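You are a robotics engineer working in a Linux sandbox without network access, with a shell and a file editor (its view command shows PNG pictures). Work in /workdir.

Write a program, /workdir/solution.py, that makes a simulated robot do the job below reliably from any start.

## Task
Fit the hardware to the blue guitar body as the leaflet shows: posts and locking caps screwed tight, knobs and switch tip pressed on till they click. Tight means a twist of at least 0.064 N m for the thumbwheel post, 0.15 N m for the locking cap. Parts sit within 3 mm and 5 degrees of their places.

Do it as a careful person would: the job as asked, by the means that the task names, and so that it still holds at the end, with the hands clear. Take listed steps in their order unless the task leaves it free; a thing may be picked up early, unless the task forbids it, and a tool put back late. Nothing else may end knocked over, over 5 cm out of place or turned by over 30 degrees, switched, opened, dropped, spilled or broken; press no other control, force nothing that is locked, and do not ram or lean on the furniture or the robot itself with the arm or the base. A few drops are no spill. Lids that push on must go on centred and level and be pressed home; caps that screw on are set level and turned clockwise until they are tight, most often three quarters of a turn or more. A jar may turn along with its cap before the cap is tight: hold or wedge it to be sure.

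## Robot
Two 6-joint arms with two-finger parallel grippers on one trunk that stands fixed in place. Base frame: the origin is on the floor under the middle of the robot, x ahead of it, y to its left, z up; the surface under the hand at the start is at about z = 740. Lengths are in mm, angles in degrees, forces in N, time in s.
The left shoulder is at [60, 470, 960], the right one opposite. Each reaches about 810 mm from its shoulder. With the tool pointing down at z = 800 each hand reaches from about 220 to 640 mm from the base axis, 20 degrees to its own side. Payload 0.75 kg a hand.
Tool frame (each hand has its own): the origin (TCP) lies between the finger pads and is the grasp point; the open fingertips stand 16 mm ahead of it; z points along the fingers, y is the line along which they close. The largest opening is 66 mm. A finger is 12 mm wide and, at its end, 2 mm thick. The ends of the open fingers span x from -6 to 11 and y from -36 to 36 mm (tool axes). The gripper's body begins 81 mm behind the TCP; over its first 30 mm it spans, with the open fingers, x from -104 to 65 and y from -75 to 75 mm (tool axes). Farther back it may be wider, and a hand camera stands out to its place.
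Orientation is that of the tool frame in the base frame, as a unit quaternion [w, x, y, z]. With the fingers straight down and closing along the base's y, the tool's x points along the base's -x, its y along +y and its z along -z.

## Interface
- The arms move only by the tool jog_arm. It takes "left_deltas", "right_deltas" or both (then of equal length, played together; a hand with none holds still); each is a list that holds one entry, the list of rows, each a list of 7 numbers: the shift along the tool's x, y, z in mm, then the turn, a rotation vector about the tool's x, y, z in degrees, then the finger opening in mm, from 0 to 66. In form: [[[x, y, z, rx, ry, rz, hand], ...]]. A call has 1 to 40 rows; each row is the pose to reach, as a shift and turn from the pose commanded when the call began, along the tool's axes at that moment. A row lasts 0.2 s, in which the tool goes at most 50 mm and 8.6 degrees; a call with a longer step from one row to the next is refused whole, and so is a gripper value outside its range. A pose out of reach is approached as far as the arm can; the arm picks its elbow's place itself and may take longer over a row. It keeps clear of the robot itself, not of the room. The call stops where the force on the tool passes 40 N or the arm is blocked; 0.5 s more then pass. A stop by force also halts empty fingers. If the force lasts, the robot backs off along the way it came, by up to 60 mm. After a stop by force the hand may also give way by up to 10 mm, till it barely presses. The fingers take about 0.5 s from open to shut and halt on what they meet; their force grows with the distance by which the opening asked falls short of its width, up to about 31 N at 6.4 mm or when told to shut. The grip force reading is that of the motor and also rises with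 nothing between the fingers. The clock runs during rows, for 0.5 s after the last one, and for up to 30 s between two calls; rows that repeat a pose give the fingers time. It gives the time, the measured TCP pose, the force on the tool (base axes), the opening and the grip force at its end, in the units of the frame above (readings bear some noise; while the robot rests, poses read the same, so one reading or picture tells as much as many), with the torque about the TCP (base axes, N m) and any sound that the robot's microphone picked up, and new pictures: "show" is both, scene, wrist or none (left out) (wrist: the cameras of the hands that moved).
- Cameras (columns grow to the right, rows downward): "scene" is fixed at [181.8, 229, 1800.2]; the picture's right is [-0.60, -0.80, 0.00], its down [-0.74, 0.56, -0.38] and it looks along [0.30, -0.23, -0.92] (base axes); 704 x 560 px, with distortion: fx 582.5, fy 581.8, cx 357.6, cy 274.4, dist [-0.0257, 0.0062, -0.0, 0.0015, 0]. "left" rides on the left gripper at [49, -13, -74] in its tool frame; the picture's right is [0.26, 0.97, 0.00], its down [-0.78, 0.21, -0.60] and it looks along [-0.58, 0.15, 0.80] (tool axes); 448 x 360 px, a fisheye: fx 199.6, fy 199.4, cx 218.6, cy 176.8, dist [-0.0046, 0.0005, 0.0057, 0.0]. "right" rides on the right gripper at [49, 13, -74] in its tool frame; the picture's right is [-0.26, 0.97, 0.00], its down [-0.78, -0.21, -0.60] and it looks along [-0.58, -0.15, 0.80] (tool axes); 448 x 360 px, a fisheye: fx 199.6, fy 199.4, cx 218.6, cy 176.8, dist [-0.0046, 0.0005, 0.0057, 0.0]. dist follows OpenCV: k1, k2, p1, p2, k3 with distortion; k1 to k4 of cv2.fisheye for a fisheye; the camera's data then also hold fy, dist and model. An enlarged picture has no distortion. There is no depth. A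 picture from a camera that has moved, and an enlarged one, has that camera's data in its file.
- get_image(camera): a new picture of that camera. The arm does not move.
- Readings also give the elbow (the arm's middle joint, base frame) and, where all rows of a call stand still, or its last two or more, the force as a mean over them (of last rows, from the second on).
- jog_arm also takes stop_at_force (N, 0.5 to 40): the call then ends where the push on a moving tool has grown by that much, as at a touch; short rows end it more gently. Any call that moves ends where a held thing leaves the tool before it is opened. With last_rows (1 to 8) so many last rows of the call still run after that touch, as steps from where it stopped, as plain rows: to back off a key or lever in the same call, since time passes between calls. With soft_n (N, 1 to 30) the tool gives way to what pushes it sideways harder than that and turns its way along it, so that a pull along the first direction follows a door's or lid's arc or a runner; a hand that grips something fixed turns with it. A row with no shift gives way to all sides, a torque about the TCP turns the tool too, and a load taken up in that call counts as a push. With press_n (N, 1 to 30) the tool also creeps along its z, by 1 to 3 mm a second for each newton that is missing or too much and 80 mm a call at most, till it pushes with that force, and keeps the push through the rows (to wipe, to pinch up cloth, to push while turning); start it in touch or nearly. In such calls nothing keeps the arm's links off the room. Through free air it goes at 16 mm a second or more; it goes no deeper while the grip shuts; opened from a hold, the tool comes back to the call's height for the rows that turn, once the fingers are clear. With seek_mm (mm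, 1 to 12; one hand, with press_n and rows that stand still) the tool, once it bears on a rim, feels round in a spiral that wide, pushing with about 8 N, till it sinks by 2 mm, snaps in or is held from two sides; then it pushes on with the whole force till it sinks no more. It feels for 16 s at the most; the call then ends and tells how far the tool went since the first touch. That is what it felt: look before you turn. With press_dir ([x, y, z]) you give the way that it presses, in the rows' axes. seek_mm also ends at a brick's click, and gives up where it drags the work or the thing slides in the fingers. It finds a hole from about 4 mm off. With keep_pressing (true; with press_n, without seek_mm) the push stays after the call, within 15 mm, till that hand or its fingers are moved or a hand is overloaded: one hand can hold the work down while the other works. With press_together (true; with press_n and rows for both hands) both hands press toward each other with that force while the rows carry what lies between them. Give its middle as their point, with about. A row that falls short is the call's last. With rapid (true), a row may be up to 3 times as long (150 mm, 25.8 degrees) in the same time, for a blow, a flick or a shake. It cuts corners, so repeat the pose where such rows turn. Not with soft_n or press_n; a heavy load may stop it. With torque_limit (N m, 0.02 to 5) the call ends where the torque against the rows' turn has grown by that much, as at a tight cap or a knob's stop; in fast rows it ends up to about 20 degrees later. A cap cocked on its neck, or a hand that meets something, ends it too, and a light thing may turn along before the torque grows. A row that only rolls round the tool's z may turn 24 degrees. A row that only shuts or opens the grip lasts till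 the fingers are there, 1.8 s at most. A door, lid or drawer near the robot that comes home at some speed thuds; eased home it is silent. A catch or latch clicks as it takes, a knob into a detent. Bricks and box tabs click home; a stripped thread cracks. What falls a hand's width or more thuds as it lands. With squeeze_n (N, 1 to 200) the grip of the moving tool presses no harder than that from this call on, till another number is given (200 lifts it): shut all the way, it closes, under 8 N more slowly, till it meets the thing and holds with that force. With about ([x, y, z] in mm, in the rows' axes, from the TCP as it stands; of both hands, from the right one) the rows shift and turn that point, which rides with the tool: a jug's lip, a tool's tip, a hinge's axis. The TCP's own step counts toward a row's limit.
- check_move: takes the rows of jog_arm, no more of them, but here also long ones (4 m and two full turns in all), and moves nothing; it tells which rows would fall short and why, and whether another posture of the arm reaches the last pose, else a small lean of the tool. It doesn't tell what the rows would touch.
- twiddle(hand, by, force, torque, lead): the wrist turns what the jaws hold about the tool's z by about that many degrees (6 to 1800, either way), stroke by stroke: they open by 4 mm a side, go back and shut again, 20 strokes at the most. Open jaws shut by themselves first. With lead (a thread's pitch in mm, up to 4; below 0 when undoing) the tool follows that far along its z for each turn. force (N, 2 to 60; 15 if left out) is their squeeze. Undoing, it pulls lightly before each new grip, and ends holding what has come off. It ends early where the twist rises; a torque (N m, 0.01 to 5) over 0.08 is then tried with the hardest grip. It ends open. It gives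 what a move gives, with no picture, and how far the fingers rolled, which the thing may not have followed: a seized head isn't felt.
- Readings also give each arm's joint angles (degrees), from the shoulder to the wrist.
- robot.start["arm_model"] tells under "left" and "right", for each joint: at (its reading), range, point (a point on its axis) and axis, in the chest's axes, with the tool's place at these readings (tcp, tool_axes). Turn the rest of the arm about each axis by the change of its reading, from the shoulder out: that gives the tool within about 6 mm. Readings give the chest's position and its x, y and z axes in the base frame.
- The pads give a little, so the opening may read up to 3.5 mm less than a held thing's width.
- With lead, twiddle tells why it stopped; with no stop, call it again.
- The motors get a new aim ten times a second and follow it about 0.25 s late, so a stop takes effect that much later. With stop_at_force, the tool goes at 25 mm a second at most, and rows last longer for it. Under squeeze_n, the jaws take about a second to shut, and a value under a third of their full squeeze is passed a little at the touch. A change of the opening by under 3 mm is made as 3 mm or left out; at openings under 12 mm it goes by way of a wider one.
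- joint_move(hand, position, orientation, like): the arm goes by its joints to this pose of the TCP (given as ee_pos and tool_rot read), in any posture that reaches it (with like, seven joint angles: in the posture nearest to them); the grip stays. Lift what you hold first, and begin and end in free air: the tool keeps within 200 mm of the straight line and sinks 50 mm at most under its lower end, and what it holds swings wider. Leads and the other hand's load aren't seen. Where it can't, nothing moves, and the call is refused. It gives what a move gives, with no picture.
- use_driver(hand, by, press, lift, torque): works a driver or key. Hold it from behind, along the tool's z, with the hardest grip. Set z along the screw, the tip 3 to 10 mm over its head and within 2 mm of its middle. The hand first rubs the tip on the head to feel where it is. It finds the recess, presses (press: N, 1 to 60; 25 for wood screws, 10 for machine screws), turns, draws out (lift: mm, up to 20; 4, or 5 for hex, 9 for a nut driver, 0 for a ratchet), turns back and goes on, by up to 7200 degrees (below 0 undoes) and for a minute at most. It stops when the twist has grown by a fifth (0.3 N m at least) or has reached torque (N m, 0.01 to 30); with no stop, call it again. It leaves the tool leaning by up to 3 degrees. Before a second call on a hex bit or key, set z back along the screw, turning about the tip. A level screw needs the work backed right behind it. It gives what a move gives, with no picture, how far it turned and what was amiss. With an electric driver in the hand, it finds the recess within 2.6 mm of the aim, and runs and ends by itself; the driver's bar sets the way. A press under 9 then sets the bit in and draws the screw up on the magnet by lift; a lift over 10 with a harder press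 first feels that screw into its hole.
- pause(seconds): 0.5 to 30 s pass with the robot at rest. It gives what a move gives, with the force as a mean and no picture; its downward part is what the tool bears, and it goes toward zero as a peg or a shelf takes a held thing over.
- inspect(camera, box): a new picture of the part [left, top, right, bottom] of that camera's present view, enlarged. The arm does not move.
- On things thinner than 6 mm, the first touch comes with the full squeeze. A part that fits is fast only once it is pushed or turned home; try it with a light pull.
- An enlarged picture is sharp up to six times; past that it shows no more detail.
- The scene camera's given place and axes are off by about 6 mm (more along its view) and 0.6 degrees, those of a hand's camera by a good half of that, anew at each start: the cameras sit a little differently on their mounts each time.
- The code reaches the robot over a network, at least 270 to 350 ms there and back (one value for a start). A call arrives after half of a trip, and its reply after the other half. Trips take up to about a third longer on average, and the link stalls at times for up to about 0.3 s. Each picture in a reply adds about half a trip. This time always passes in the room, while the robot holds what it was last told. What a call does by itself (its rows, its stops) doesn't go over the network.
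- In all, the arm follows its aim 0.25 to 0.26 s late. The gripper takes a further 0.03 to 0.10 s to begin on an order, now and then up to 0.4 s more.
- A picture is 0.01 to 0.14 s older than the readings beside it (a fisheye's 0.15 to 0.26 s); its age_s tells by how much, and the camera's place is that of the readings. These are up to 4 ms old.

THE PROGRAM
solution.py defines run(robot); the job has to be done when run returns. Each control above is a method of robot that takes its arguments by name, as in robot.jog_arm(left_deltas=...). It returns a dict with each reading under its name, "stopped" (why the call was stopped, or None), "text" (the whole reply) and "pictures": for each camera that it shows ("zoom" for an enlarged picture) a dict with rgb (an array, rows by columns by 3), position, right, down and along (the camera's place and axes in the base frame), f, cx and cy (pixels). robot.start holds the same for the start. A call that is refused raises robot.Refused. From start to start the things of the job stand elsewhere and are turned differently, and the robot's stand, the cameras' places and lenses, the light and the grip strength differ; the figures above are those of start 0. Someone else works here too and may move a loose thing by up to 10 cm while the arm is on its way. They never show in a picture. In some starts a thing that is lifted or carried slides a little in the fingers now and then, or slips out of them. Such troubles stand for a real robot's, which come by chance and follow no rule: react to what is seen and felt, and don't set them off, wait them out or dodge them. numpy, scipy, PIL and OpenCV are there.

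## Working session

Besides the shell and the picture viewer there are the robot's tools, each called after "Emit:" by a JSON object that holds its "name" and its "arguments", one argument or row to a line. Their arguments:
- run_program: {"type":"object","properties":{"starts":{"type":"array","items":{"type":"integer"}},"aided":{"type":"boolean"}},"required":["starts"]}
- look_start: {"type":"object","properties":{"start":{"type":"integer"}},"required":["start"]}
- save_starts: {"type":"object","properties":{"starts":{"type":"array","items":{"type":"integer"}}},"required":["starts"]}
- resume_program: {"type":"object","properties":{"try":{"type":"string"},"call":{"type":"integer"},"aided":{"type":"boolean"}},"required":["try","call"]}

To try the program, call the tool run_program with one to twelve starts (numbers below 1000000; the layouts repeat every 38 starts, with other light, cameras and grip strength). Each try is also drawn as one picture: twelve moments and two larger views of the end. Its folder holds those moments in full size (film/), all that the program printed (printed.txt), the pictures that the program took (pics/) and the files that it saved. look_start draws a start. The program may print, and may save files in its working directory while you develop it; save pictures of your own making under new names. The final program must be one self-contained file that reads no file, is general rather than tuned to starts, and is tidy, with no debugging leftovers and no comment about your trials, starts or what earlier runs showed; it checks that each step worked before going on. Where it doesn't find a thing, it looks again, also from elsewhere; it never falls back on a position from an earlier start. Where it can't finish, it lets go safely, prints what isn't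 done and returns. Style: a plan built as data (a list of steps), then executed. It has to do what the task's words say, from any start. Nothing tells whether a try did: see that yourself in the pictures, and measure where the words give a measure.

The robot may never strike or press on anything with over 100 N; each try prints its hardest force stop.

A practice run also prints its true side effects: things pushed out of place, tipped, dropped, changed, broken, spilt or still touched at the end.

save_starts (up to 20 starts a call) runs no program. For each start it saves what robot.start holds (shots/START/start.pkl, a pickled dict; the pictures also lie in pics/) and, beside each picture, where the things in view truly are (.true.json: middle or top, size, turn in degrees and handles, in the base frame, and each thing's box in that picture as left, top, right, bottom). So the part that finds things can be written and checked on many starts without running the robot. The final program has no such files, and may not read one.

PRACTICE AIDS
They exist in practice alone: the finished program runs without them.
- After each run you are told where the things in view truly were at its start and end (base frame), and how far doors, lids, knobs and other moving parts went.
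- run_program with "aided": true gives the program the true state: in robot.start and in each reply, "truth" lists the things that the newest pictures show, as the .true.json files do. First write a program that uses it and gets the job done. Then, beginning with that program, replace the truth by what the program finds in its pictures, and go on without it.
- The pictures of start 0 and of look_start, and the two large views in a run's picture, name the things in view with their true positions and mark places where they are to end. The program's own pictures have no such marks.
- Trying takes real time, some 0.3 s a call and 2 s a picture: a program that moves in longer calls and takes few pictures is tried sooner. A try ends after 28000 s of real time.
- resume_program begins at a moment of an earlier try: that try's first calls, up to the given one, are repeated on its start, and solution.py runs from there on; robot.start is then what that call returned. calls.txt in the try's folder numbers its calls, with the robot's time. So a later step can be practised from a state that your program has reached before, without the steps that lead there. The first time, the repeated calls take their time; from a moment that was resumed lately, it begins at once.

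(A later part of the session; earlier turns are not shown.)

```bash
cd /workdir && cat s/g_hand.py s/h_bench.py
```

```text
# ---------------------------------------------------------------------- hands

PINCH = np.array([3.4, 0.5, 14.75])        # the middle between the fingertips, in the tool's frame
FINGER_SECTIONS = np.array([(16, -1.8, 8.5, 0, 2), (-9, -9.2, 17.2, 1.7, 12.8), (-34, -19, 24.5, 3, 22),
                            (-75, -30, 30, 3, 45)])      # z, then the spans in x and y
FINGER = np.array([(x, y, z - 16 + PINCH[2]) for z in (16, 13, 10, 6, 1, -4, -10, -17, -25, -34, -50, -70)
                   for section in [[np.interp(-z, -FINGER_SECTIONS[:, 0], side) for side in FINGER_SECTIONS.T]]
                   for x in np.linspace(*section[1:3], 3 if z > 8 else 5) for y in section[3:]])
HOUSING = np.array([(x, y, z) for x in (-42, -6, 30) for y in range(-75, 76, 25) for z in (-72, -103)]
                   + [(x, y, z) for x, z in ((-70, -100), (-100, -92), (-118, -118), (-76, -140)) for y in (-21, 0, 21)]
                   + [(x, y, z) for x, z in ((47, -67), (63, -80), (60, -105)) for y in (-26, -9, 9, 26)]
                   + [(x, y, z) for x in (-35, 35) for y in (-42, 42) for z in (-140, -185, -230)], float)


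def finger_points(opening):
    """Points on both fingers, in the tool's frame."""
    return np.vstack([(FINGER + Y * opening / 2) * [1, side, 1] + Y * PINCH[1] for side in (1, -1)])


def gripper_shape(opening):
    points = finger_points(opening).reshape(2, -1, 3)
    return Shape([*points, block(45, 90, -110, -75, (-10, 0))], spacing=50)


def fingertips(opening):
    """The ends of the fingers as their camera sees them."""
    end = np.array([(-1.8, 0, 0), (8.5, 0, 0), (-1.3, 2, 0), (8, 2, 0),
                    (-9.2, 1.7, -25), (17.2, 1.7, -25), (-9.2, 12.8, -25), (13, 12.8, -25)]) + Y * opening / 2
    shape = Shape([end * [1, side, 1] + PINCH * [0, 1, 1] for side in (1, -1)], spacing=1.5)
    shape.sharp &= shape.points[:, 2] > PINCH[2] - 24.5
    return shape


def pointing(heading, lean):
    """A tool's turn: fingers down and their camera toward the heading's back, then leaned toward the heading."""
    return turn(Z * heading) @ turn(Y * (180 - lean))


def paced(waypoints, speed=1.0):
    """Joint angles a row apart along straight joint moves through the waypoints, eased in and out."""
    dense = np.vstack([waypoints[:1]] + [np.linspace(a, b, int(abs(b - a).max() / 3) + 2)[1:]
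                                         for a, b in zip(waypoints, waypoints[1:])])
    tools = [forward(joints) for joints in dense]
    steps = [max(norm(change[:3]) / 42, norm(change[3:]) / 7.5, 1e-6) for change in map(change_to, tools[1:], tools)]
    progress = np.r_[0, np.cumsum(steps)] / speed
    count = int(progress[-1] + min(2.2, 0.9 + 3 * np.sqrt(progress[-1])))
    pace = np.minimum(np.minimum(np.arange(count) + 1, np.arange(count, 0, -1)), 2.5) if count else np.ones(1)
    return np.array([np.interp(np.cumsum(pace) / pace.sum() * progress[-1], progress, angles) for angles in dense.T]).T


class Hand:
    """One arm with its gripper and camera. It leads each joint by that joint's sag and friction."""

    HOME = pose((250, 0, 60), pointing(0, 0))
    STIFFNESS = np.radians([110, 265, 250, 65, 100, 30])     # N m for a degree

    def __init__(self, robot, side):
        sign = SIDES[side]
        self.robot, self.side, self.fold = robot, side, np.array([sign, 1, 1, sign, 1, sign])
        self.base = np.array([60, -470 * sign, 960])
        self.model = Calibration(side, pose(self.base - (490, -70, 793)))
        self.lead = np.array([[0, 0, -0.1, 0, -0.1, 0], [0.1, 0.8, 0.38, 0.16, 0.16, 0.16]]).T     # sag, friction
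        self.doubt = np.array([np.diag([0.2, 0.3 * friction]) ** 2 for friction in self.lead[:, 1]])
        self.opening, self.hold, self.clicked = 66.0, None, False
        self.tint, self.lens_shifts = 0.0, []
        self.lens = View(robot.start['pictures'][side], np.eye(4))
        self.read(robot.start)
        self.aim = None

    def read(self, reply):
        """Take in a reply's readings. The joint angles are rounded, so the tool's pose refines them."""
        self.reply = reply
        joints = np.array(reply[f'{self.side}_joint angles'])[[0, 1, 3, 4, 5, 6]] * self.fold
        tool = pose(reply[f'{self.side}_ee_pos'] - self.base,
                    Rotation.from_quat(np.roll(reply[f'{self.side}_tool_rot'], -1)).as_matrix())
        self.joints = joints + np.linalg.lstsq(np.vstack([jacobian(joints), 1.4 * np.eye(6)]),
                                               np.r_[change_to(tool, forward(joints)), np.zeros(6)], rcond=None)[0]
        self.width = reply[f'{self.side}_grip_width']
        self.clicked |= 'snap' in reply['text'] or 'click' in reply['text']
        if self.side in reply.get('pictures', {}):
            read_camera = self.camera_in(reply['pictures'][self.side]) @ inverse(MOUNTS[self.side])
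            self.lens_shifts.append(read_camera[:3, 3] - forward(self.joints)[:3, 3])

    @property
    def tool(self):
        return self.model.tool(self.joints)

    def camera_in(self, picture):
        u, _, vt = np.linalg.svd(np.array([picture['right'], picture['down'], picture['along']]).T)
        return pose(picture['position'] - self.base, u @ vt)

    def view_of(self, picture, screens):
        """A view from this hand's camera; the picture's data also tell where the arm was."""
        read_tool = pose(-np.median(self.lens_shifts, axis=0)) @ self.camera_in(picture) @ inverse(MOUNTS[self.side])
        self.joints = backward(read_tool)
        fingers = gripper_shape(self.width), self.tool, 0.5 if self.opening < self.width else 2
        view = View(picture, self.model.camera(self.joints), [fingers, *screens], self.tint)
        view.joints, view.tool = self.joints, self.tool
        return view

    def zoom(self, points, screens=(), detail=4):
        """An enlarged view that takes in the points, with at most so many pixels to the millimetre."""
        self.lens.camera = self.model.camera(self.joints)
        pixels = self.lens.project(points)
        half = np.clip(np.ptp(pixels, axis=0).max() / 2, 30, 150)
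        middle = np.clip((pixels.min(axis=0) + pixels.max(axis=0)) / 2, half, self.lens.size - half)
        box = [int(round(value)) for value in (*(middle - half), *(middle + half))]
        picture = self.robot.inspect(camera=self.side, box=box)['pictures']['zoom']
        depth = max(apply(inverse(self.lens.camera), points)[:, 2].mean(), 60)
        return self.view_of(shrunk(picture, detail * depth / picture['f']), screens)

    def resume(self):
        """Tell the arm its pose outright, since rows count from the pose that it was last told."""
        self.aim = self.joints + self.offset(self.joints, 0)
        tool = forward(self.aim)
        with contextlib.suppress(self.robot.Refused):
            self.read(self.robot.joint_move(
                hand=self.side, position=(tool[:3, 3] + self.base).tolist(),
                orientation=np.roll(Rotation.from_matrix(tool[:3, :3]).as_quat(), 1).tolist()))

    def offset(self, joints, sense):
        """How far the aim has to lead the joints while they move in the given senses."""
        return self.lead[:, 0] - Y[[0, 1, 0, 0, 0, 0]] * 0.15 * (weight_on(joints)[1] - 6.5) + sense * self.lead[:, 1]

    def send(self, aims, opening=None, **options):
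        """Give the motors a row for each aim. Tells whether the rows ran to their end."""
        self.opening = self.opening if opening is None else float(np.clip(opening, 0, 66))
        tools = [forward(self.aim)]
        for last, aim in zip([self.aim, *aims], aims):
            change = change_to(forward(aim), tools[-1])
            count = int(max(norm(change[:3]) / 48, norm(change[3:]) / 8.3)) + 1
            tools += [forward(between) for between in np.linspace(last, aim, count + 1)[1:]]
        for first in range(0, len(tools) - 1, 40):
            steps = inverse(tools[first]) @ np.array(tools[first + 1:first + 41])
            rows = [[*step[:3, 3].tolist(), *turn_of(step).tolist(), self.opening] for step in steps]
            extra = {name: value for name, value in options.items() if name != 'show' or first + 41 >= len(tools)}
            try:
                self.read(self.robot.jog_arm(**{f'{self.side}_deltas': [rows]}, **extra))
            except self.robot.Refused as refusal:
                self.aim = None
                raise Trouble(f'a move was refused ({refusal})') from refusal
            if stopped := self.reply['stopped']:
                break
        self.aim = aims[-1]
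        if stopped:
            self.resume()
        if self.hold and self.width < self.hold.width - 3:
            self.hold = None
            raise Trouble('it slipped out of the fingers')
        return not stopped

    def move(self, *waypoints, speed=1.0, free=True, grip=None, **options):
        """Go through joint waypoints, after a grip if one is given. Tells whether the arm got there.

        What a move in free air falls short by teaches the lead.
        """
        if self.aim is None:
            self.resume()
        start, goal = self.joints, waypoints[-1]
        aims, marks, sense = [], start, np.zeros(6)
        if grip is not None:
            aims, options['opening'] = [self.aim], grip
        for joints in paced(np.array([start, *waypoints]), speed):
            moving = abs(joints - marks) > 0.02
            sense, marks = np.where(moving, np.sign(joints - marks), sense), np.where(moving, joints, marks)
            aims.append(joints + self.offset(joints, sense))
        if not self.send(aims + aims[-1:] * 2 + [goal + self.offset(goal, 0)], **options):
            return False
        if free and abs(goal - self.joints).max() > 4:
            self.resume()
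            return False
        if free:
            self.learn(goal - self.joints, sense, goal - start)
        return True

    def learn(self, shortfall, sense, travel):
        for joint in np.flatnonzero(sense):
            doubt, part = self.doubt[joint], np.array([1, sense[joint]])
            doubt += np.diag([0.02 + 0.002 * abs(travel[joint]), 0.003 + 0.0005 * abs(travel[joint])]) ** 2
            gain = doubt @ part / (part @ doubt @ part + 0.06 ** 2)
            self.lead[joint] += gain * np.clip(shortfall[joint], -0.6, 0.6)
            doubt -= np.outer(gain, part @ doubt)

    def grip(self, opening, **options):
        """Open or shut the fingers where they are."""
        return self.send([self.aim], opening, **options)

    def line_to(self, tool, step=12):
        """The joint waypoints of a straight move."""
        start = self.tool
        change = change_to(tool, start)
        count = int(norm(change[:3]) / step) + 1
        return [self.within_reach(moved(start, change * (k + 1) / count)) for k in range(count)]

    def within_reach(self, tool):
        """The joints for a tool pose, drawn in toward the shoulder if the arm is too short for it."""
        for _ in range(100):
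            if span_of(inverse(self.model.shoulder) @ tool) < LONGEST_SPAN + 6:
                break
            tool = pose(2 * unit(self.model.shoulder[:3, 3] - apply(tool, -LINKS[5])) * [1, 1, 0]) @ tool
        return self.model.joints(tool)

    def rates(self, point):
        """How a point of the tool's frame shifts, and the tool turns, for a degree of each joint."""
        rates = jacobian(self.joints + self.model.bend(self.joints))
        rates[:3] += np.radians(np.cross(rates[3:].T, self.tool[:3, :3] @ point)).T
        return rates

    def dip(self, point):
        """The way that a point of the tool's frame goes for each millimetre that the shoulder alone lowers it."""
        way = self.rates(point)[:3, 1]
        return way / -way[2]

    def settle(self, tool, point=PINCH, within=(0.8, 0.8, 1.5), tries=4):
        """Bring a point of the tool's frame to where it is at a tool pose, moving as few of the big joints as may be.

        within: the tolerances across the way that the shoulder lowers the point, along it, and in the heading.
        """
        across, along, heading = within
        weights = np.diag(1 / np.array([across, across, along, 1.5, 1.5, heading]))
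        weights[:2, 2] = self.dip(point)[:2] / across
        for attempt in range(tries + 1):
            error = weights @ np.r_[apply(tool, point) - apply(self.tool, point), change_to(tool, self.tool)[3:]]
            if (abs(error) < 1).all() or attempt == tries:
                return (abs(error) < 2).all()
            rates = weights @ self.rates(point)
            for joints in ([3, 4, 5], [1, 3, 4, 5], [0, 3, 4, 5], [0, 1, 3, 4, 5], list(range(6))):
                step = np.zeros(6)
                step[joints] = np.linalg.lstsq(rates[:, joints], error, rcond=None)[0]
                if (abs(error - rates @ step) < 0.7).all():
                    break
            self.move(self.joints + step)

    def sink(self, depth, point):
        """Lower a point of the tool's frame by the shoulder alone, so that no other joint slips."""
        return self.move(self.joints + Y[[0, 1, 0, 0, 0, 0]] * depth / -self.rates(point)[2, 1], free=False)

    def push(self, forces, point, joints):
        """Lean on the joints' springs, from these angles, so that a point of the tool's frame pushes straight down."""
        bends = np.degrees(self.rates(point)[2] / -1000) / self.STIFFNESS
        rest = joints + self.offset(joints, np.clip(bends * 200, -1, 1))
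        return self.send([rest + bends * force for force in forces])

    def bear_down(self, forces, point, travel):
        """Push straight down harder and harder, until there is a click or the point gives way too far."""
        start, force, joints = self.tool, 3, self.joints
        for harder in forces:
            if not self.push([*np.linspace(force, harder, 4), harder, harder], point, joints):
                return
            force, way = harder, apply(self.tool, point) - apply(start, point)
            joints = self.within_reach(raised(start, way[2]))
            if self.clicked or norm(way[:2]) > 4 or -way[2] > travel:
                break
        self.push(np.linspace(force, 0, 4), point, joints)


class Bench:
    """What is known of the things on the bench."""

    def __init__(self):
        self.loose, self.fitted = [], []
        self.leaflet, self.leaflet_width = pose((190, 0, 0)), 1.8
        self.platform = -240

    def screens(self, without=None):
        """What may hide the body's landmarks from a camera."""
        return [(part.kind.screen, part.pose, 1) for part in self.fitted if part.kind.shape is not without]

    def note(self, parts):
        """Add loose parts, in place of those that were thought to lie there."""
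        def displaces(part, other):
            if 0.5 < other.kind.radius / part.kind.radius < 2:
                return norm(middle_of(other) - middle_of(part)) < 7
            back = inverse(part.pose)
            return other.kind.radius < part.kind.radius and part.kind.screen.hides(
                apply(back, [middle_of(other)]), apply(back, middle_of(other) - 99 * Z), 1)[0]

        for part in parts:
            self.loose = [other for other in self.loose if not displaces(part, other)] + [part]

    def mate(self, part=None):
        """Note the one part that is on its place but not yet fitted, or that there is none."""
        self.loose = [other for other in self.loose if not other.mated] + [part] * (part is not None)
        return part

    def of_kind(self, kind):
        return [part for part in self.loose if part.kind is kind]

    def forget(self, part):
        self.loose = [other for other in self.loose if other is not part]

    def solids(self, without=None):
        return FITTINGS + [apply(part.pose, piece) for part in self.loose + self.fitted if part is not without
                           for piece in part.kind.pieces]

    def obstacles(self, without=None):
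        relief = Relief(GROUND.heights)
        for solid in self.solids(without):
            relief.add(solid)
        for back in range(-4, 145, 4):
            half = 212 * self.leaflet_width + 6
            relief.add(apply(self.leaflet, oblong(90, half, TABLE + 1.8 * (back + 8), (back + 90, 0))))
        relief.add(oblong(200, 700, 45, (self.platform - 200, 0)))
        return Obstacles(relief)


class Obstacles:
    """Tells how much room a gripper has."""

    def __init__(self, relief):
        self.relief, self.near, self.wary, self.wide = relief, *(relief.widened(margin) for margin in (1, 3, 9))

    def clearance(self, relief, tools, points):
        points = np.swapaxes(tools[..., :3, :3].astype(np.float32) @ points.T.astype(np.float32)
                             + tools[..., :3, 3:].astype(np.float32), -1, -2)
        return (points[..., 2] - relief.at(points)).min(axis=-1)

    def tightness(self, tools, opening):
        """How tight it is around the gripper at each pose; infinite if it touches something."""
        fingers = finger_points(opening)
        least = np.minimum(self.clearance(self.near, tools, fingers), self.clearance(self.wide, tools, HOUSING) - 3)
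        costs = 0.6 * ramp(least, 2, 0.4) + (self.clearance(self.wary, tools, fingers) < 0) + (least < 0.4) * (6 - 2 * least)
        return np.where(least > -1.5, costs, np.inf)

    def headroom(self, tools, opening, load=np.zeros((0, 3))):
        """How high the gripper and its load are over everything near them."""
        return self.clearance(self.wide, tools, np.vstack([finger_points(opening)[::2], HOUSING, load]))

    def in_sight(self, eyes, point):
        """Whether nothing rises into the lines from a point to the eyes."""
        lines = point + unit(eyes - point)[..., None, :] * np.geomspace(22, 250, 24)[:, None]
        return (lines[..., 2] > self.wary.at(lines)).all(axis=-1)
```

```bash
cd /workdir && cat s/i_plan.py s/j_look.py
```

```text
# ------------------------------------------------------------------ planning

Grasps = namedtuple('Grasps', 'tools widths costs')          # tool poses in the part's frame
Transfer = namedtuple('Transfer', 'hand grasp width opening source target final')
GAP = 3.0            # between a part and each open finger
SET_DOWN_COST = 4.0
SKEWS = list(itertools.product((0, 10, -10, 20, -20, 30, -30), (0, 8, -8, 16, -16)))


@functools.cache
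def grasps_of(kind):
    """Every way to pinch a part, with a cost that grows as the pads cover less of it."""
    tools, widths, costs = [], [], []
    for axis, width, half, low, high, offset in kind.grips:
        up = X if axis[2] else Z
        along, middle = np.cross(axis, up), axis * offset + up * (low + high) / 2
        face = np.array([a * along + z * up for a in np.arange(-half, half + 0.1) if abs(a) < 12
                         for z in np.arange(low + 0.25, high, 0.5)])
        covers = []
        for lean, side in itertools.product(np.arange(0, 360, 7.5), (1, -1)):
            ahead = turn(axis * lean) @ -up
            rotation = np.c_[np.cross(side * axis, ahead), side * axis, ahead]
            for depth, shift in itertools.product((-3, -1.5, 0, 1.5, 3, 5), (-2, 0, 2)):
                tips = middle + depth * ahead + shift * rotation[:, 0]
                across, behind = abs((tips - face) @ rotation[:, 0]), (tips - face) @ ahead
                cover = (ramp(behind, 0.3, 2.5) * ramp(behind, 14, 6) * ramp(across, 6.5, 3)).sum()
                tools.append(pose(tips - rotation @ PINCH, rotation))
                covers.append(cover * (1 - 0.03 * abs(shift)))
        widths += [width] * len(covers)
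        shares = np.array(covers) / max(covers)
        costs += [*np.where(shares > 0.3, 2 * (1 - shares) + (offset != 0) + 2 * axis[2], np.inf)]
    good = np.isfinite(costs)
    return Grasps(np.array(tools)[good], np.array(widths)[good], np.array(costs)[good])


def alike(kind, place):
    """The poses in which a part lies just as it does in this one."""
    if kind.round and abs(place[2, 2]) > np.cos(np.radians(35)):
        return [place @ pose(rotation=turn(Z * angle)) for angle in range(0, 360, 15)]
    if kind.round:
        side = unit(np.cross(Z, place[:3, 2]))
        place = pose(place[:3, 3], np.c_[np.cross(side, place[:3, 2]), side, place[:3, 2]])
    return [place, place @ pose(rotation=turn(Z * 180))]


def nearest_alike(kind, place, other):
    """Of the poses in which a part looks the same, the one nearest to another."""
    relative = place[:3, :3].T @ other[:3, :3]
    angle = np.degrees(np.arctan2(relative[1, 0] - relative[0, 1], relative[0, 0] + relative[1, 1]))
    return place @ pose(rotation=turn(Z * (angle if kind.round else 180 * round(angle / 180))))


class Station:
    """A place where a part lies or could be put, and what each hand's grasps cost there.

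    skews: turns by which the fingers may meet the part askew; it gives way as they shut.
    watched: whether the hand's camera needs a good view of it.
    slack: how much farther than usual the tool may lean.
    """

    def __init__(self, kind, place, hands, grasps, toll=0.0, skews=((0, 0),), watched=False, slack=0):
        middle = apply(place, kind.middle)
        self.places = np.array([pose(middle, turn(Z * yaw) @ turn(other[:3, 0] * roll)) @ pose(-middle) @ other
                                for other in alike(kind, place) for yaw, roll in skews])
        self.grasps, self.checked, self.gap = grasps, False, GAP + 6 * (len(skews) > 1)
        tools = self.places[:, None] @ grasps.tools
        lean = np.degrees(np.arccos(np.clip(-tools[..., 2, 2], -1, 1)))
        self.usable = (lean < 60 + slack) & (abs(tools[..., 2, 1]) < 0.5 + slack / 100)
        self.tools = tools[self.usable]
        self.costs = np.full((len(hands), *lean.shape), np.inf)
        for costs, hand in zip(self.costs, hands):
            joints, strain = hand.model.strain(self.tools)
            twist = np.nan_to_num(abs(joints[:, [3, 5]])).sum(axis=1)
            slant = np.degrees(np.arccos(unit((self.tools @ hand.model.mount)[:, :3, 3] - place[:3, 3])[:, 2]))
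            costs[self.usable] = (toll + strain + (lean[self.usable] / 60) ** 2 + twist / 600
                                  + 0.3 * ramp(slant, 45, 80) + 1.4 * watched * ramp(slant, 25, 80))
        self.costs += np.resize(np.abs(skews) @ [1 / 15, 1 / 6], len(self.places))[:, None]

    def check(self, obstacles):
        """Add what the surroundings cost. This is slow, so it is done only for promising stations."""
        widths = np.broadcast_to(self.grasps.widths, self.usable.shape)[self.usable]
        reached, added = np.isfinite(self.costs[:, self.usable]).any(axis=0), np.zeros(len(widths))
        for width in set(widths):
            chosen = np.flatnonzero(reached & (widths == width))
            for batch in np.array_split(chosen, len(chosen) // 1000 + 1):
                added[batch] = obstacles.tightness(self.tools[batch], min(width + 2 * self.gap, 66))
        self.costs[:, self.usable] += added
        self.checked = True
        return self

    def best_place(self, hand_number=0, grasp_number=0):
        return self.places[self.costs[hand_number, :, grasp_number].argmin()]


def resting_stations(kind, obstacles, hands, grasps):
    """Roomy places to set a part down, on the mat or the body: handy ones for each hand, and some for all."""
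    grid = np.mgrid[-170:170:8, -430:430:8].reshape(2, -1).T
    stations = []
    for level, toll in ((MAT, 0), (0, 1.5)):
        room = Relief(cv2.distanceTransform((abs(obstacles.relief.heights - level) < 0.01).astype(np.uint8), cv2.DIST_L2, 3))
        points = grid[room.at(grid) > 10]
        ranges = np.array([norm(points - hand.model.shoulder[:2, 3], axis=1) for hand in hands])
        for rest in kind.steady_rests:
            for heading in kind.headings(rest, 30):
                outline = apply(kind.resting(rest, heading, np.zeros(2), 0), kind.shape.points[::7])[:, :2]
                spare = room.at(points[:, None] + outline).min(axis=1)
                for reach in [*abs(ranges - 420)] * (level == MAT) + [ranges.max(axis=0)] * 2:
                    costs = np.where(spare > 5, reach / 50 + 4 * ramp(spare, 45, 5), np.inf)
                    if np.isfinite(costs).any():
                        best = costs.argmin()
                        stations.append(Station(kind, kind.resting(rest, heading, points[best], level), hands, grasps,
                                                toll / 2 + ramp(spare[best], 30, 5)))
                        spare[norm(points - points[best], axis=1) < 50] = 0
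    return stations


def cheapest_route(stations):
    """The stations on the cheapest way from the first to the second, and the first leg's hand and grasp."""
    costs = np.array([(station.costs.min(axis=1) + station.grasps.costs / 2).ravel() for station in stations])
    remaining, following = np.full(len(stations), np.inf), np.ones(len(stations), int)
    remaining[1] = 0
    for _ in range(5):
        onward = costs + remaining[:, None]
        onward[0] = np.inf
        totals = costs + onward.min(axis=0)
        choices = totals.argmin(axis=1)
        remaining, following = totals.min(axis=1) + SET_DOWN_COST, onward.argmin(axis=0)[choices]
        remaining[1] = 0
    if not np.isfinite(remaining[0]):
        return [], None
    route = [following[0]]
    while route[-1] != 1 and len(route) < 6:
        route.append(following[route[-1]])
    return [stations[index] for index in route], divmod(choices[0], len(stations[0].grasps.costs))


def plan(part, goal, hands, obstacles):
    """The first of the cheapest run of transfers that takes a part to its goal, by way of set-downs if need be."""
    kind, grasps = part.kind, grasps_of(part.kind)
    source = Station(kind, part.pose, hands, grasps).check(obstacles)
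    if np.isinf(source.costs.min()):
        source = Station(kind, part.pose, hands, grasps, skews=SKEWS).check(obstacles)
    target = Station(kind, goal, hands, grasps, watched=True).check(obstacles)
    stations = [source, target]
    direct = source.costs.min(axis=1) + target.costs.min(axis=1) + grasps.costs
    if direct.min() > source.costs.min() + target.costs.min() + SET_DOWN_COST:
        stations += resting_stations(kind, obstacles, hands, grasps)
    route, leg = cheapest_route(stations)
    while unchecked := [station for station in route if not station.checked]:
        for station in unchecked:
            station.check(obstacles)
        route, leg = cheapest_route(stations)
    if not route:
        raise Trouble(f'no grasp takes the {kind.name} to its place')
    width = grasps.widths[leg[1]]
    return Transfer(hands[leg[0]], grasps.tools[leg[1]], width, min(width + 2 * source.gap, 66),
                    source.best_place(*leg), route[0].best_place(*leg), route[0] is target)


def best_stroke(kind, place, hands, obstacles):
    """A hand, and the tool poses along which it turns a round part clockwise about its axis the farthest."""
    _, width, _, low, high, _ = kind.grips[0]
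    leans = np.arange(-45, 46, 5)
    grasps = np.array([pose((4 * sine, 0, low + (high - low) / 4 + 5 * abs(sine)), pointing(0, lean)) @ pose(-PINCH)
                       for lean, sine in zip(leans, np.sin(np.radians(leans)))])
    tools = place @ np.array([pose(rotation=turn(-Z * angle)) for angle in range(0, 360, 5)]) @ grasps[:, None]
    roomy, choices = obstacles.tightness(tools, width + 2 * GAP) < 6, []
    for hand in hands:
        joints, strain = hand.model.strain(tools)
        onward = roomy & np.isfinite(strain) & (abs(np.roll(joints, -1, axis=1) - joints) < 20).all(axis=2)
        lengths = np.zeros(onward.shape, int)
        for _ in range(37):
            lengths = onward * (1 + np.roll(lengths, -1, axis=1))
        scores = np.log(lengths + 0.1) - (leans[:, None] / 55) ** 2
        grasp, first = np.unravel_index(scores.argmax(), scores.shape)
        choices.append((scores.max(), hand, np.roll(tools[grasp], -first, axis=0)[:lengths[grasp, first]]))
    _, hand, stroke = max(choices, key=lambda choice: choice[0])
    if len(stroke) < 5:
        raise Trouble('no hand can turn it')
    return hand, stroke


def best_press(point, hands, obstacles, idle):
    """A hand, and the most upright tool pose at which its shut fingertips rest on a point."""
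    tools, choices = np.tile(np.eye(4), (len(STANCES), 1, 1)), []
    edges = PINCH - X * 20 * STANCES[:, 2, :1].clip(-0.2, 0.2)
    tools[:, :3, :3], tools[:, :3, 3] = STANCES, point - np.einsum('nij,nj->ni', STANCES, edges)
    costs = obstacles.tightness(tools, 0) + 30 * (1 + STANCES[:, 2, 2])
    for hand in hands:
        joints, strain = hand.model.strain(tools)
        totals = costs + strain + (hand in idle) + np.nan_to_num(abs(joints - hand.joints)).max(axis=1) / 120
        choices.append((totals.min(), len(choices), hand, tools[totals.argmin()]))
    cost, _, hand, tool = min(choices)
    if np.isinf(cost):
        raise Trouble('no hand can press on it')
    return hand, tool


# ------------------------------------------------------------------- looking

SIGHT = unit((-0.15, 0, 1))        # a line of sight that passes the fingers, in the tool's frame
STANCES = np.array([pointing(heading, lean) for heading in range(0, 360, 15) for lean in range(-42, 60, 10)])
CALIBRATION_POSES = [(60, 150, 0, 0), (70, 95, 80, 10), (20, 110, 150, -25), (90, 135, -75, 15), (30, 95, -140, -30),
                     (150, 110, 0, 35), (120, 185, 0, -20), (10, 85, 20, 40)]     # back, up, heading, lean
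SURVEY_POINTS = [(x, y) for y in (335, -345) for x in (-115, 25, 165)]
INNER_POINTS = [(0, 110), (0, -100), (-150, 0), (170, 0), (-130, 170), (170, 170), (-130, -180), (170, -180)]
OUTER_POINTS = [(x, side * y) for side in (1, -1) for x, y in ((280, 230), (280, 410), (90, 490), (-100, 490))]
HUNTING_GROUNDS = SURVEY_POINTS + INNER_POINTS + OUTER_POINTS


class Lookout:
    """Moves the hands about the bench and looks at it."""

    def __init__(self, robot):
        self.bench, self.hands = Bench(), [Hand(robot, side) for side in SIDES]
        self.bench.platform = 190 + self.hands[0].model.shoulder[0, 3] - 60
        self.out, self.looks = list(self.hands), []

    def idle(self):
        return [hand for hand in self.hands if hand not in self.out]

    def park(self, hand):
        self.out.remove(hand)
        self.carry(hand, hand.model.shoulder @ Hand.HOME)

    def travel(self, hand, tool, **options):
        """Take a hand to a pose. The other hand withdraws first."""
        for other in [other for other in self.out if other is not hand]:
            self.park(other)
        self.out = [hand]
        self.carry(hand, tool, **options)

    def carry(self, hand, tool, **options):
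        """Move a hand over the bench; after a stop, higher and more slowly."""
        for speed, margin in ((1, 12), (0.5, 30), (0.3, 60)):
            if hand.move(*self.way(hand, tool, max(hand.width, options.get('opening', 0)), margin), speed=speed, **options):
                return
        raise Trouble(f'the {hand.side} arm is held up on its way')

    def way(self, hand, tool, opening, margin):
        """Joint waypoints on the lowest level at which the gripper and its load pass over everything."""
        obstacles, start, goal = self.bench.obstacles(), hand.tool, hand.within_reach(tool)
        load = apply(hand.hold.seat, hand.hold.kind.shape.points[::12]) if hand.hold else np.zeros((0, 3))
        for level in np.r_[-100, np.arange(-20, 260, 20)]:
            ends = [hand.within_reach(raised(end, max(level - end[2, 3], 0))) for end in (start, tool)]
            between = np.linspace(*ends, int(abs(ends[1] - ends[0]).max() / 1.5) + 2) + hand.model.bend(goal)
            tools = hand.model.shoulder @ np.array([forward(joints) for joints in between])
            away = np.min([norm(tools[:, :2, 3] - end[:2, 3], axis=1) + 60 * norm(tools[:, :3, :2] - end[:3, :2], axis=(1, 2))
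                           for end in (start, tool)], axis=0) > 6
            if (obstacles.headroom(tools[away], opening, load) > margin).all():
                break
        return [joints for joints, end in zip(ends, (start, tool)) if level > end[2, 3]] + [goal]

    def prepare(self):
        """Calibrate both hands, find the leaflet and take stock of the parts."""
        left, right = self.hands
        views = self.calibrate(right)
        left.model.errors[left.model.SHIFT] = right.model.errors[right.model.SHIFT]
        views += self.calibrate(left)
        self.bench.platform = 130 + left.model.shoulder[0, 3]
        leaflet, score = find_leaflet(views)
        if score > 0.6:
            self.bench.leaflet, self.bench.leaflet_width = leaflet, 1
        for point in SURVEY_POINTS:
            self.survey(point)

    def calibrate(self, hand):
        """Learn where the hand truly is from pictures of the body and of its own fingers."""
        model, views = hand.model, []
        for back, height, heading, lean in CALIBRATION_POSES:
            outward = unit(-model.shoulder[:3, 3] * [1, 1, 0])
            tool = pose(Z * height - outward * back, pointing(bearing(outward) - heading * SIDES[hand.side], lean))
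            joints = hand.within_reach(tool)
            if (joints < JOINT_RANGE[0]).any() or (joints > JOINT_RANGE[1]).any():
                continue
            self.travel(hand, tool, show='wrist', opening=66)
            view, place = hand.view_of(hand.reply['pictures'][hand.side], []), np.eye(4)
            if len(views) < 3:
                view.use(blueness(view.rgb) * 100)
                place = fit([view], BODY, find_body(view)[0], [30, 30, 10, 5, 5, 5], 30).pose
                view.use(view.rgb)
            found = fit([view], BODY, place, [30, 30, 10, 5, 5, 5], 8)
            if found.score > 0.45 and found.seen > 25:
                model.note(view.joints, inverse(view.camera) @ found.pose, model.weigh(found, view.eye, model.PLAY))
                model.solve()
                views.append(view)
        if len(views) < 5:
            raise Trouble(f'the {hand.side} camera does not find the guitar body')
        self.find_fingers(hand)
        for view in views:
            view.camera, view.screens = model.camera(view.joints), [(gripper_shape(66), model.tool(view.joints), 3)]
        hand.tint = tint_of(views)
        for view in views:
            view.tint = hand.tint
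        return views

    def find_fingers(self, hand):
        hand.grip(24)
        view = hand.zoom(apply(hand.tool, ball(PINCH - 8 * Z, 24)), detail=10)
        view.camera, view.screens = hand.model.mount, []
        spread = np.diag([0.1, 0.1, 0.6, 0.15, 0.15, 0.4]) ** 2
        spread[:3, :3] += hand.model.covariance[hand.model.MOUNT, hand.model.MOUNT][:3, :3]
        found = fit([view], fingertips(hand.width), np.eye(4), 4 * spread, 20)
        if found.score > 0.4:
            play = np.r_[0.1, 0.1, 0.6, 0.3, 0.3, 0.5]
            hand.model.note(None, inverse(view.camera) @ found.pose, hand.model.weigh(found, view.eye, play))
            hand.model.solve()

    def look_at(self, point, distance, slant):
        """Bring a hand to where it sees a point, from another direction than in earlier looks."""
        obstacles, choices, sights = self.bench.obstacles(), [], STANCES @ SIGHT
        stale = sum(4 * ramp(norm(sights - sight, axis=1), 0.7, 0.2) for at, sight in self.looks if norm(at - point) < 60)
        for hand, further in itertools.product(self.hands, (1, 1.3, 1.7)):
            tools, eyes = np.tile(np.eye(4), (len(STANCES), 1, 1)), point - distance * further * sights
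            tools[:, :3, :3], tools[:, :3, 3] = STANCES, eyes - STANCES @ hand.model.mount[:3, 3]
            joints, costs = hand.model.strain(tools)
            costs += (abs(np.degrees(np.arccos(-sights[:, 2])) - slant) / 20 + 4 * (further - 1) + 2 * (hand not in self.out)
                      + np.nan_to_num(abs(joints - hand.joints)).max(axis=1) / 60 + 5 * ~obstacles.in_sight(eyes, point))
            costs = np.where(obstacles.headroom(tools, 66) > 12, costs + stale, np.inf)
            choices.append((costs.min(), len(choices), hand, tools[costs.argmin()]))
        cost, _, hand, tool = min(choices)
        if np.isinf(cost):
            raise Trouble('no camera can get near')
        self.travel(hand, tool, opening=66)
        self.looks.append((point, tool[:3, :3] @ SIGHT))
        return hand

    def picture(self, hand, point, radius):
        """A classified view of a point's surroundings from where the hand is."""
        view = hand.zoom(ball(point, radius), [(LEAFLET_SHAPE, self.bench.leaflet, 8)])
        classify(view, self.bench.solids())
        return view

    def survey(self, point):
        """Look over the surroundings of a point, and take note of the parts that were not known."""
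        point = np.array([*point[:2], GROUND.at(point)], float)
        hand = self.look_at(point, 250, 22)
        wide = self.picture(hand, point, 135)
        tried = [middle_of(part) for part in self.bench.loose if part.kind.radius < 30]
        hide(wide, self.bench.solids(), 4)
        self.bench.note(find_parts([wide], large=True))
        while spots := [spot for pixel, size, _, whole in patches(wide) for spot in [wide.on_level(pixel, MAT + 5)]
                        if (whole or size < 30) and size < 60 and all(norm(spot - other) > 12 for other in tried)
                        and angle_between(wide.eye - spot, Z) < 50]:
            tried.append(spots[0])
            self.bench.note(find_parts([self.picture(hand, spots[0], 40), wide], large=False))

    def look_again(self, hand, part):
        """Bring what is known of a loose part up to date. Gives it as it lies now, and the view.

        The better it was seen before, the better another pose has to match to take its place.
        """
        self.bench.forget(part)
        view = self.picture(hand, middle_of(part), part.kind.radius + 18)
        same = refine(part.kind, part.pose, [view])
        other = max((search(kind, [view], view.project(middle_of(part)), 10) for kind in KINDS
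                     if 0.5 < kind.radius / part.kind.radius < 2), key=lambda found: found.score)
        best = other if other.score > max(same.score, (same.score + part.score) / 2) + 0.06 else same
        seen = max(same.score, other.score) > 0.42
        self.bench.note([best] * int(seen))
        if not seen or best.kind is not part.kind:
            raise Trouble('it is not where it was')
        return best, view

    def hunt(self, kind, points):
        """Look around one point after another until one more part of a kind is known. Gives that part."""
        known = len(self.bench.of_kind(kind))
        for point in points:
            with contextlib.suppress(Trouble):
                self.survey(point)
            if len(self.bench.of_kind(kind)) > known:
                return self.bench.of_kind(kind)[-1]
        return None
```

```bash
cd /workdir && cat exp/x5.py exp/x4.py exp/rec.py; cat build.py ed.py lg.py sh.py
```

```text
LIMIT = 3400
NEEDS = {2: [0], 3: [1], 6: [4, 5], **{k: [6] for k in range(7, 13)}, 14: [13], 15: [13]}
_carry, _advance, FAILED = Fitter.carry_out, Fitter.advance, set()
def carry_out(self, step):
    k = next(i for i, p in enumerate(PLAN) if p is step); t = Rec.t
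    if FAILED & set(NEEDS.get(k, [])): return FAILED.add(k)
    say('STEP', k, step.name, 'known', ''.join(sorted(p.kind.name.split()[-1][0] for p in self.bench.loose)))
    lenses = [h.lens for h in self.hands]
    for h in self.hands: h.lens.slope = h.lens.rgb = None; h.reply = {**h.reply, 'pictures': {}}
    checkpoint(self, k)
    try: _carry(self, step); say('DONE', k, '%.0f s' % (Rec.t - t))
    except Trouble as e: print('FAILED', k, e); FAILED.add(k); self.empty_hands(); self.bench.mate(None)
def advance(self, *a):
    if Rec.t > LIMIT: raise RuntimeError('late')
    return _advance(self, *a)
Fitter.carry_out, Fitter.advance, ATTEMPTS = carry_out, advance, 10
_run = run
def run(robot):
    robot = Rec(robot); t0 = time.process_time()
    try: _run(robot)
    except Exception: say(traceback.format_exc()); _print(traceback.format_exc()[-200:])
    say('END cpu', time.process_time() - t0)
JOBS = {3: [19, 0, 1, 2, 3], 9: [19, 0, 1, 2, 3], 11: [19, 13, 14], 13: [19, 13, 15], 14: [19, 13, 15], 12: [19, 13, 14], 17: [19, 5, 4], 19: [19, 4, 5], 8: [19, 4, 5], 0: [19, 16, 17, 18], 15: [19, 16, 17, 18], 1: [19, 4, 5, 6, 7, 8, 9]}
LIMIT = 660
def watch(hold):
    seat = hold.seat; hold.measure(); say('  HELD', hold.pose[:3, 3], 'tilt', change_to(hold.pose, np.eye(4))[3:5] * 0 + np.degrees(hold.pose[:2, 2])); hold.seat = seat
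def _pushed(r, b, h, F, p, q):
    if h.hold: watch(h.hold)
wrap(Hand, 'push', _pushed)
_sinks = Fitter.sinks_in
def sinks(self, hold, step, mouth):
    if not step.snug or not LAST['hard']: return _sinks(self, hold, step, mouth)
    hand, point = hold.hand, hold.seat[:3, 3]; start = hand.tool; watch(hold)
    hand.bear_down((6, 10, 14, 18, 22), point, 12)
    if not hand.clicked and hold.height < mouth[2, 3] - 2:
        for way in (X, -X, Y, -Y):
            for size in (1, 2):
                joints = hand.within_reach(pose(way * size) @ raised(start, apply(hand.tool, point)[2] - apply(start, point)[2]))
                say('WIGGLE', way * size); hand.push([14] * 4, point, joints)
                if hand.clicked: break
            if hand.clicked: break
        hand.push([10, 5, 0], point, hand.joints)
    say('  sinks hard', hand.clicked, change_to(hold.pose, mouth))
    return hand.clicked or hold.height < mouth[2, 3] - 2
Fitter.sinks_in = sinks
def calibrate_twist(self, part, step):
    hand, tools = best_stroke(step.kind, step.place(step.home), self.hands, self.bench.obstacles(part)); opening = step.kind.grips[0][1] + 2 * GAP
    self.travel(hand, raised(tools[0], 16), opening=45)
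    tools = self.sight_body(hand, step, [(step.kind.screen, part.pose, 2)]) @ tools
    hand.move(*hand.line_to(lifted(tools[0], 12)), opening=opening); hand.move(*hand.line_to(tools[0]), speed=0.4)
    for grip in (opening, 0):
        hand.settle(tools[0], within=(0.7, 1.2, 4)); hand.grip(grip, squeeze_n=step.squeeze); out = []
        for k in range(1, 6):
            q0, q1 = hand.model.joints(tools[k - 1]), hand.model.joints(tools[k])
            hand.send([q + hand.offset(q, np.sign(q1 - q0)) for q in np.linspace(q0, q1, 5)[1:]] + [q1 + hand.offset(q1, np.sign(q1 - q0))] * 2)
            F, T = np.array(hand.reply[hand.side + '_ft_force']), np.array(hand.reply[hand.side + '_ft_torque'])
            out.append(T[2] + np.cross(hand.tool[:3, 3] - step.place(0)[:3, 3], F)[2] / 1000)
            say('  CALT', grip, k, 'T', T, 'F', F, 'lag', q1 - hand.joints)
        say('CALIBRATION twist', step.kind.name, 'grip', grip, np.array(out), hand.reply[hand.side + '_finger_force'])
        hand.move(*map(hand.within_reach, tools[4::-1]), grip=opening)
    hand.move(*hand.line_to(lifted(hand.tool, 14)), speed=0.6)
_screw, _press = Fitter.screw, Fitter.press
def screw(self, part, step):
    if LAST['skip']: return True
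    done = _screw(self, part, step); say('SCREWED', done, near(step.kind.name))
    if step.kind is CAP: calibrate_twist(self, part, step)
    self.examine(step); return done
def press(self, part, step):
    was = any(h.clicked for h in self.hands); done = _press(self, part, step); say('PRESSED', done, 'held' if was else 'tips')
    if not was: self.examine(step)
    return done
PLAN = [s._replace(fasten={_screw: screw, _press: press}.get(s.fasten, s.fasten)) for s in PLAN]
def run(robot):
    s = which(robot); robot = Rec(robot); t0 = time.process_time(); n = 0; LAST['skip'] = 6 in JOBS[s]; LAST['hard'] = s in (3, 11, 14, 17, 0, 9)
    if LAST['skip']:
        for k in range(4, 13):
            p = PLAN[k]; PLAN[k] = p._replace(home=p.home + 3.3) if k < 6 else p._replace(mouth=p.mouth + 3.3, seat=p.seat + 3.3, home=p.home + 3.3, mate=(p.mate[0], raised(p.mate[1], 3.3), p.mate[2]))
    try:
        fitter = Fitter(robot); fitter.prepare(); say('cpu', time.process_time() - t0, sorted(p.kind.name[:3] for p in fitter.bench.loose), len(fitter.bench.loose))
        for k in JOBS[s]:
            if Rec.t > LIMIT - (230 if k in (4, 5, 14, 15) and not LAST['skip'] else 50): break
            step = PLAN[k]; say('STEP', step.name); checkpoint(fitter, k)
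            if k != 19 or s % 2: say('ABSENT'); fitter.sight_place(step)
            try: fitter.carry_out(step)
            except Trouble as e: say('FAILED', e)
    except Exception: say(traceback.format_exc()); _print(traceback.format_exc()[-100:])
    say('cpu', time.process_time() - t0)
ATTEMPTS = 7
_choose = Fitter.advance
def advance(self, *a):
    if Rec.t > LIMIT: raise RuntimeError('late')
    return _choose(self, *a)
Fitter.advance = advance
import pickle, time, os, sys, traceback
np.set_printoptions(precision=2, suppress=True, linewidth=200)
class Rec:
    n = 0; t = 0.0; truth = None
    def __init__(s, robot, first=0):
        s.robot = robot; s.start = robot.start; s.Refused = robot.Refused; Rec.n = first
        s.f = open('log.pkl', 'wb') if type(robot).__name__ != 'Replay' else None
        s.keep('start', {}, robot.start)
    def keep(s, name, k, r):
        Rec.t = r.get('time', Rec.t); Rec.truth = r.get('truth', Rec.truth)
        if s.f:
            r = dict(r); r['pictures'] = {c: {**p, 'rgb': None} for c, p in r.get('pictures', {}).items()}
            pickle.dump((Rec.n, name, k, r), s.f); s.f.flush()
    def __getattr__(s, name):
        def call(**k):
            r = getattr(s.robot, name)(**k); Rec.n += 1; s.keep(name, k, r)
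            if r.get('stopped'): say('STOPPED', r['stopped'])
            for line in r.get('text', '').splitlines():
                if 'sound' in line or 'heard' in line or 'click' in line: say('SOUND', line)
            return r
        return call
def say(*a):
    with open('dev.txt', 'a') as f: print('[%d %.0f]' % (Rec.n, Rec.t), *a, file=f)
def which(robot):
    for s in range(20):
        st = pickle.load(open(f'/workdir/shots/{s}/start.pkl', 'rb'))
        if np.allclose(st['pictures']['scene']['position'], robot.start['pictures']['scene']['position'], atol=.5): return s
class _P(pickle.Pickler):
    def persistent_id(s, o):
        if isinstance(o, Rec): return 'robot'
        if isinstance(o, (type, Kind, Shape)):
            for k, v in globals().items():
                if v is o: return k
def checkpoint(fitter, tag):
    with open(f'state_{Rec.n}_{tag}.pkl', 'wb') as f: _P(f).dump(fitter)
def restore(path, robot):
    class U(pickle.Unpickler):
        def persistent_load(s, k): return robot if k == 'robot' else globals()[k]
    return U(open(path, 'rb')).load()
def brief(p): return '%s %s t%.0f h%.0f sc%.2f' % (p.kind.name, middle_of(p).round(1), angle_between(p.pose[:3, 2], Z), bearing(p.pose[:3, 0 if abs(p.pose[2, 2]) > .9 else 2]), p.score)
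def wrap(owner, name, after=None, before=None):
    space = owner if isinstance(owner, dict) else None
    f = space[name] if space else getattr(owner, name)
    def g(*a, **k):
        b = before(*a, **k) if before else None
        r = f(*a, **k)
        if after: after(r, b, *a, **k)
        return r
    space.__setitem__(name, g) if space else setattr(owner, name, g)
G = globals(); LAST = {'fits': []}
wrap(G, 'fit', lambda r, b, *a, **k: (LAST.update(fit=r, views=a[0]), LAST['fits'].append(r), LAST['fits'].__delitem__(slice(0, -12))))
wrap(G, 'find_parts', lambda r, b, *a, **k: [say('  found', brief(p)) for p in r])
wrap(G, 'find_leaflet', lambda r, b, *a: say('leaflet', r[0][:2, 3], bearing(r[0][:, 0]).round(), round(r[1], 2)))
def lean(T): return '%.0f' % (angle_between(T[:3, 2], -Z) * np.sign(T[2, 0] * -1 + 1e-9))
wrap(G, 'plan', lambda r, b, p, *a: say('plan', brief(p), r.hand.side, 'final' if r.final else 'via %s' % brief(p._replace(pose=r.target)), 'lean', lean(r.source @ r.grasp), lean(r.target @ r.grasp), 'tips', apply(r.grasp, PINCH), 'open', r.opening))
wrap(G, 'best_stroke', lambda r, b, *a: say('stroke', r[0].side, 5 * len(r[1]) - 5, 'lean', lean(r[1][0]), 'tips', apply(r[1][0], PINCH)))
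wrap(Lookout, 'calibrate', lambda r, b, s, h: say('calibrated', h.side, len(r), h.model.errors, 'tint %.2f' % h.tint))
wrap(Lookout, 'look_again', lambda r, b, s, h, p: say('  again', brief(r[0]), middle_of(r[0]) - middle_of(p)))
for _n in ('measure', 'measure_on'):
    wrap(Hold, _n, lambda r, b, s, *a, n=_n: say(' ', n, *np.round(a, 1), change_to(s.seat, b), 'sc %.2f' % max(f.score for f in LAST['fits']), 'y %.2f' % apply(s.seat, s.kind.middle)[1], 'w', s.hand.width), lambda s, *a: (LAST.update(fits=[]), s.seat)[1])
wrap(Fitter, 'sight_body', lambda r, b, s, h, st, *a: say('  body', change_to(r @ st.place(0), st.place(0)), 'sc %.2f seen %.0f' % (LAST['fit'].score, LAST['fit'].seen)))
wrap(Fitter, 'sight_mate', lambda r, b, s, h, st, sh, *a: say('  mate', change_to(r @ st.place(0), sh @ st.place(0)), 'sc %.2f seen %.0f' % (LAST['fit'].score, LAST['fit'].seen)))
wrap(Fitter, 'examine', lambda r, b, s, st: say('  examine', st.name, change_to(r.pose, st.place(0)), 'sc %.2f views %d' % (r.score, len(LAST['views'])), 'BEARS' if st.bears(r, st.seat) else 'PERCHED'))
wrap(Fitter, 'sight_place', lambda r, b, s, st: say('  sighted', s.out[0].side, 'slant %.0f bearing %.0f dist %.0f' % (angle_between(r.eye - st.place(st.seat)[:3, 3], Z), bearing(r.eye - st.place(0)[:3, 3]), norm(r.eye - st.place(st.seat)[:3, 3]))))
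wrap(Fitter, 'stroke', lambda r, b, s, h, *a, **k: say('  turn %.0f' % r[0], 'STOP' if r[1] else '', 'wary' if 'torque_limit' in k else ''))
wrap(Fitter, 'twist', lambda r, b, s, *a: say('  twisted'))
wrap(Fitter, 'sinks_in', lambda r, b, s, hold, st, mouth: say('  sinks', r, change_to(hold.pose, mouth)))
wrap(Hand, 'settle', lambda r, b, h, T, point=PINCH, *a, **k: say('  settle', b[0], '->', apply(h.tool, point) - apply(T, point), change_to(h.tool, T)[3:], Rec.n - b[1], 'calls'), lambda h, T, point=PINCH, *a, **k: (apply(h.tool, point) - apply(T, point), Rec.n))
wrap(Hand, 'sink', lambda r, b, h, d, p: say('  sink %.1f' % d, b, '->', apply(h.tool, p), 'F', h.reply[h.side + '_ft_force']), lambda h, d, p: apply(h.tool, p))
wrap(Fitter, 'insert', lambda r, b, s, hold, st, mouth, sh: say('  inserted', change_to(hold.pose, sh @ mouth), 'z %.1f' % hold.height))
wrap(Hand, 'push', lambda r, b, h, F, p, q: say('  push', F[-1], h.joints - q, apply(h.tool, p), 'F', h.reply.get(h.side + '_mean force'), h.clicked))
wrap(Hold, 'lower', lambda r, b, s, level: say('  lowered %.1f' % level, s.pose[:3, 3], 'F', s.hand.reply[s.hand.side + '_ft_force']))
wrap(Lookout, 'hunt', lambda r, b, s, k, p: say('  hunted', k.name, len(s.bench.of_kind(k))))
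wrap(G, 'best_press', lambda r, b, *a: say('press', r[0].side, 'lean', lean(r[1])))
def near(name): return [t[1:] for t in truths(name) if abs(t[1][1] + 50) < 190 and t[1][2] > 775]
_print = print
def print(*a, **k): _print(*a, **k); k or say('PRINT', *a)
def truths(name=None):
    return [(t['name'], t['centre'], t.get('tilt'), t.get('yaw')) for t in (Rec.truth or []) if name is None or name in t['name']]
def _name(o): return next((k for k, v in G.items() if v is o), None)
def _fit(r, b, views, shape, start, *a, **k):
    who = sys._getframe(2).f_code.co_name
    who = who if who != 'g' else sys._getframe(3).f_code.co_name
    if who not in ('refine', 'calibrate') and not hasattr(G.get('ROBOT'), 'replay_only'):
        name = next((_name(k) + '.shape' for k in KINDS if k.shape is shape), None) or _name(shape) or next(('PLAN[%d].mate[0]' % i for i, s in enumerate(PLAN) if s.mate[0] is shape), '?')
        with open('fits.pkl', 'ab') as f: pickle.dump((Rec.n, who, name, start, a, tuple(r)), f)
wrap(G, 'fit', _fit)
def _place(v, b, s, st):
    with open('places.pkl', 'ab') as f: pickle.dump((Rec.n, next(i for i, p in enumerate(PLAN) if p.name == st.name), v.camera), f)
wrap(Fitter, 'sight_place', _place)
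def _view(v, b, h, picture, screens):
    with open('seen.pkl', 'ab') as f:
        pickle.dump((Rec.n, h.side, v.camera, v.tool, v.tint, h.width, h.opening, [(next((_name(k) + '.screen' for k in KINDS if k.screen is sh), None) or _name(sh), T, m) for sh, T, m in screens], len(v.rgb)), f)
wrap(Hand, 'view_of', _view)
import sys,glob
t=''.join(open(f).read() for f in sorted(glob.glob('/workdir/s/*.py')))
for a in sys.argv[1:]: t+='\n\n'+open(f'/workdir/exp/{a}.py').read()
open('/workdir/solution.py','w').write(t); compile(t,'solution.py','exec'); print(len(t.splitlines()),'lines')
def sub(f,a,b):
    f='/workdir/s/'+f+'.py'; t=open(f).read(); assert t.count(a)==1,(f,a,t.count(a)); open(f,'w').write(t.replace(a,b))
def between(f,a,b,new):
    f='/workdir/s/'+f+'.py'; t=open(f).read(); assert t.count(a)==1,(f,a,t.count(a)); i=t.index(a); j=t.index(b,i+1) if b else len(t); open(f,'w').write(t[:i]+new+t[j:])
import sys,re
for run in sys.argv[2:]:
    print('==',run)
    for l in open(f'/workdir/runs/{run}/dev.txt'):
        if re.search(sys.argv[1],l): print(re.sub(r'\[ ','[',re.sub(r' +',' ',l.rstrip()))[:200].replace('thumbwheel ','').replace('locking ',''))
"""sh.py RUN call call ... : show pictures of calls"""
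from d import *
def pics_of(run):
    C=[l.split() for l in open(f'/workdir/runs/{run}/calls.txt')]
    Z_=sorted(glob.glob(f'/workdir/runs/{run}/pics/*_zoom.png'),key=lambda f:int(f.split('/')[-1].split('_')[0]))
    return dict(zip([int(c[0]) for c in C if c[3]=='inspect'],Z_))
if __name__=='__main__':
    P=pics_of(sys.argv[1]); ims=[]; want=[]
    for a in sys.argv[2:]: want+=[n for n in P if int(a.split('-')[0])<=n<=int(a.split('-')[-1])]
    for n in want:
        im=cv2.resize(np.array(Image.open(P[n]).convert('RGB')),(300,300),interpolation=cv2.INTER_AREA); cv2.putText(im,str(n),(3,14),0,.5,(255,255,0),1); ims.append(im)
    save('a',tile(ims,min(5,len(ims)))); print(len(ims))
```

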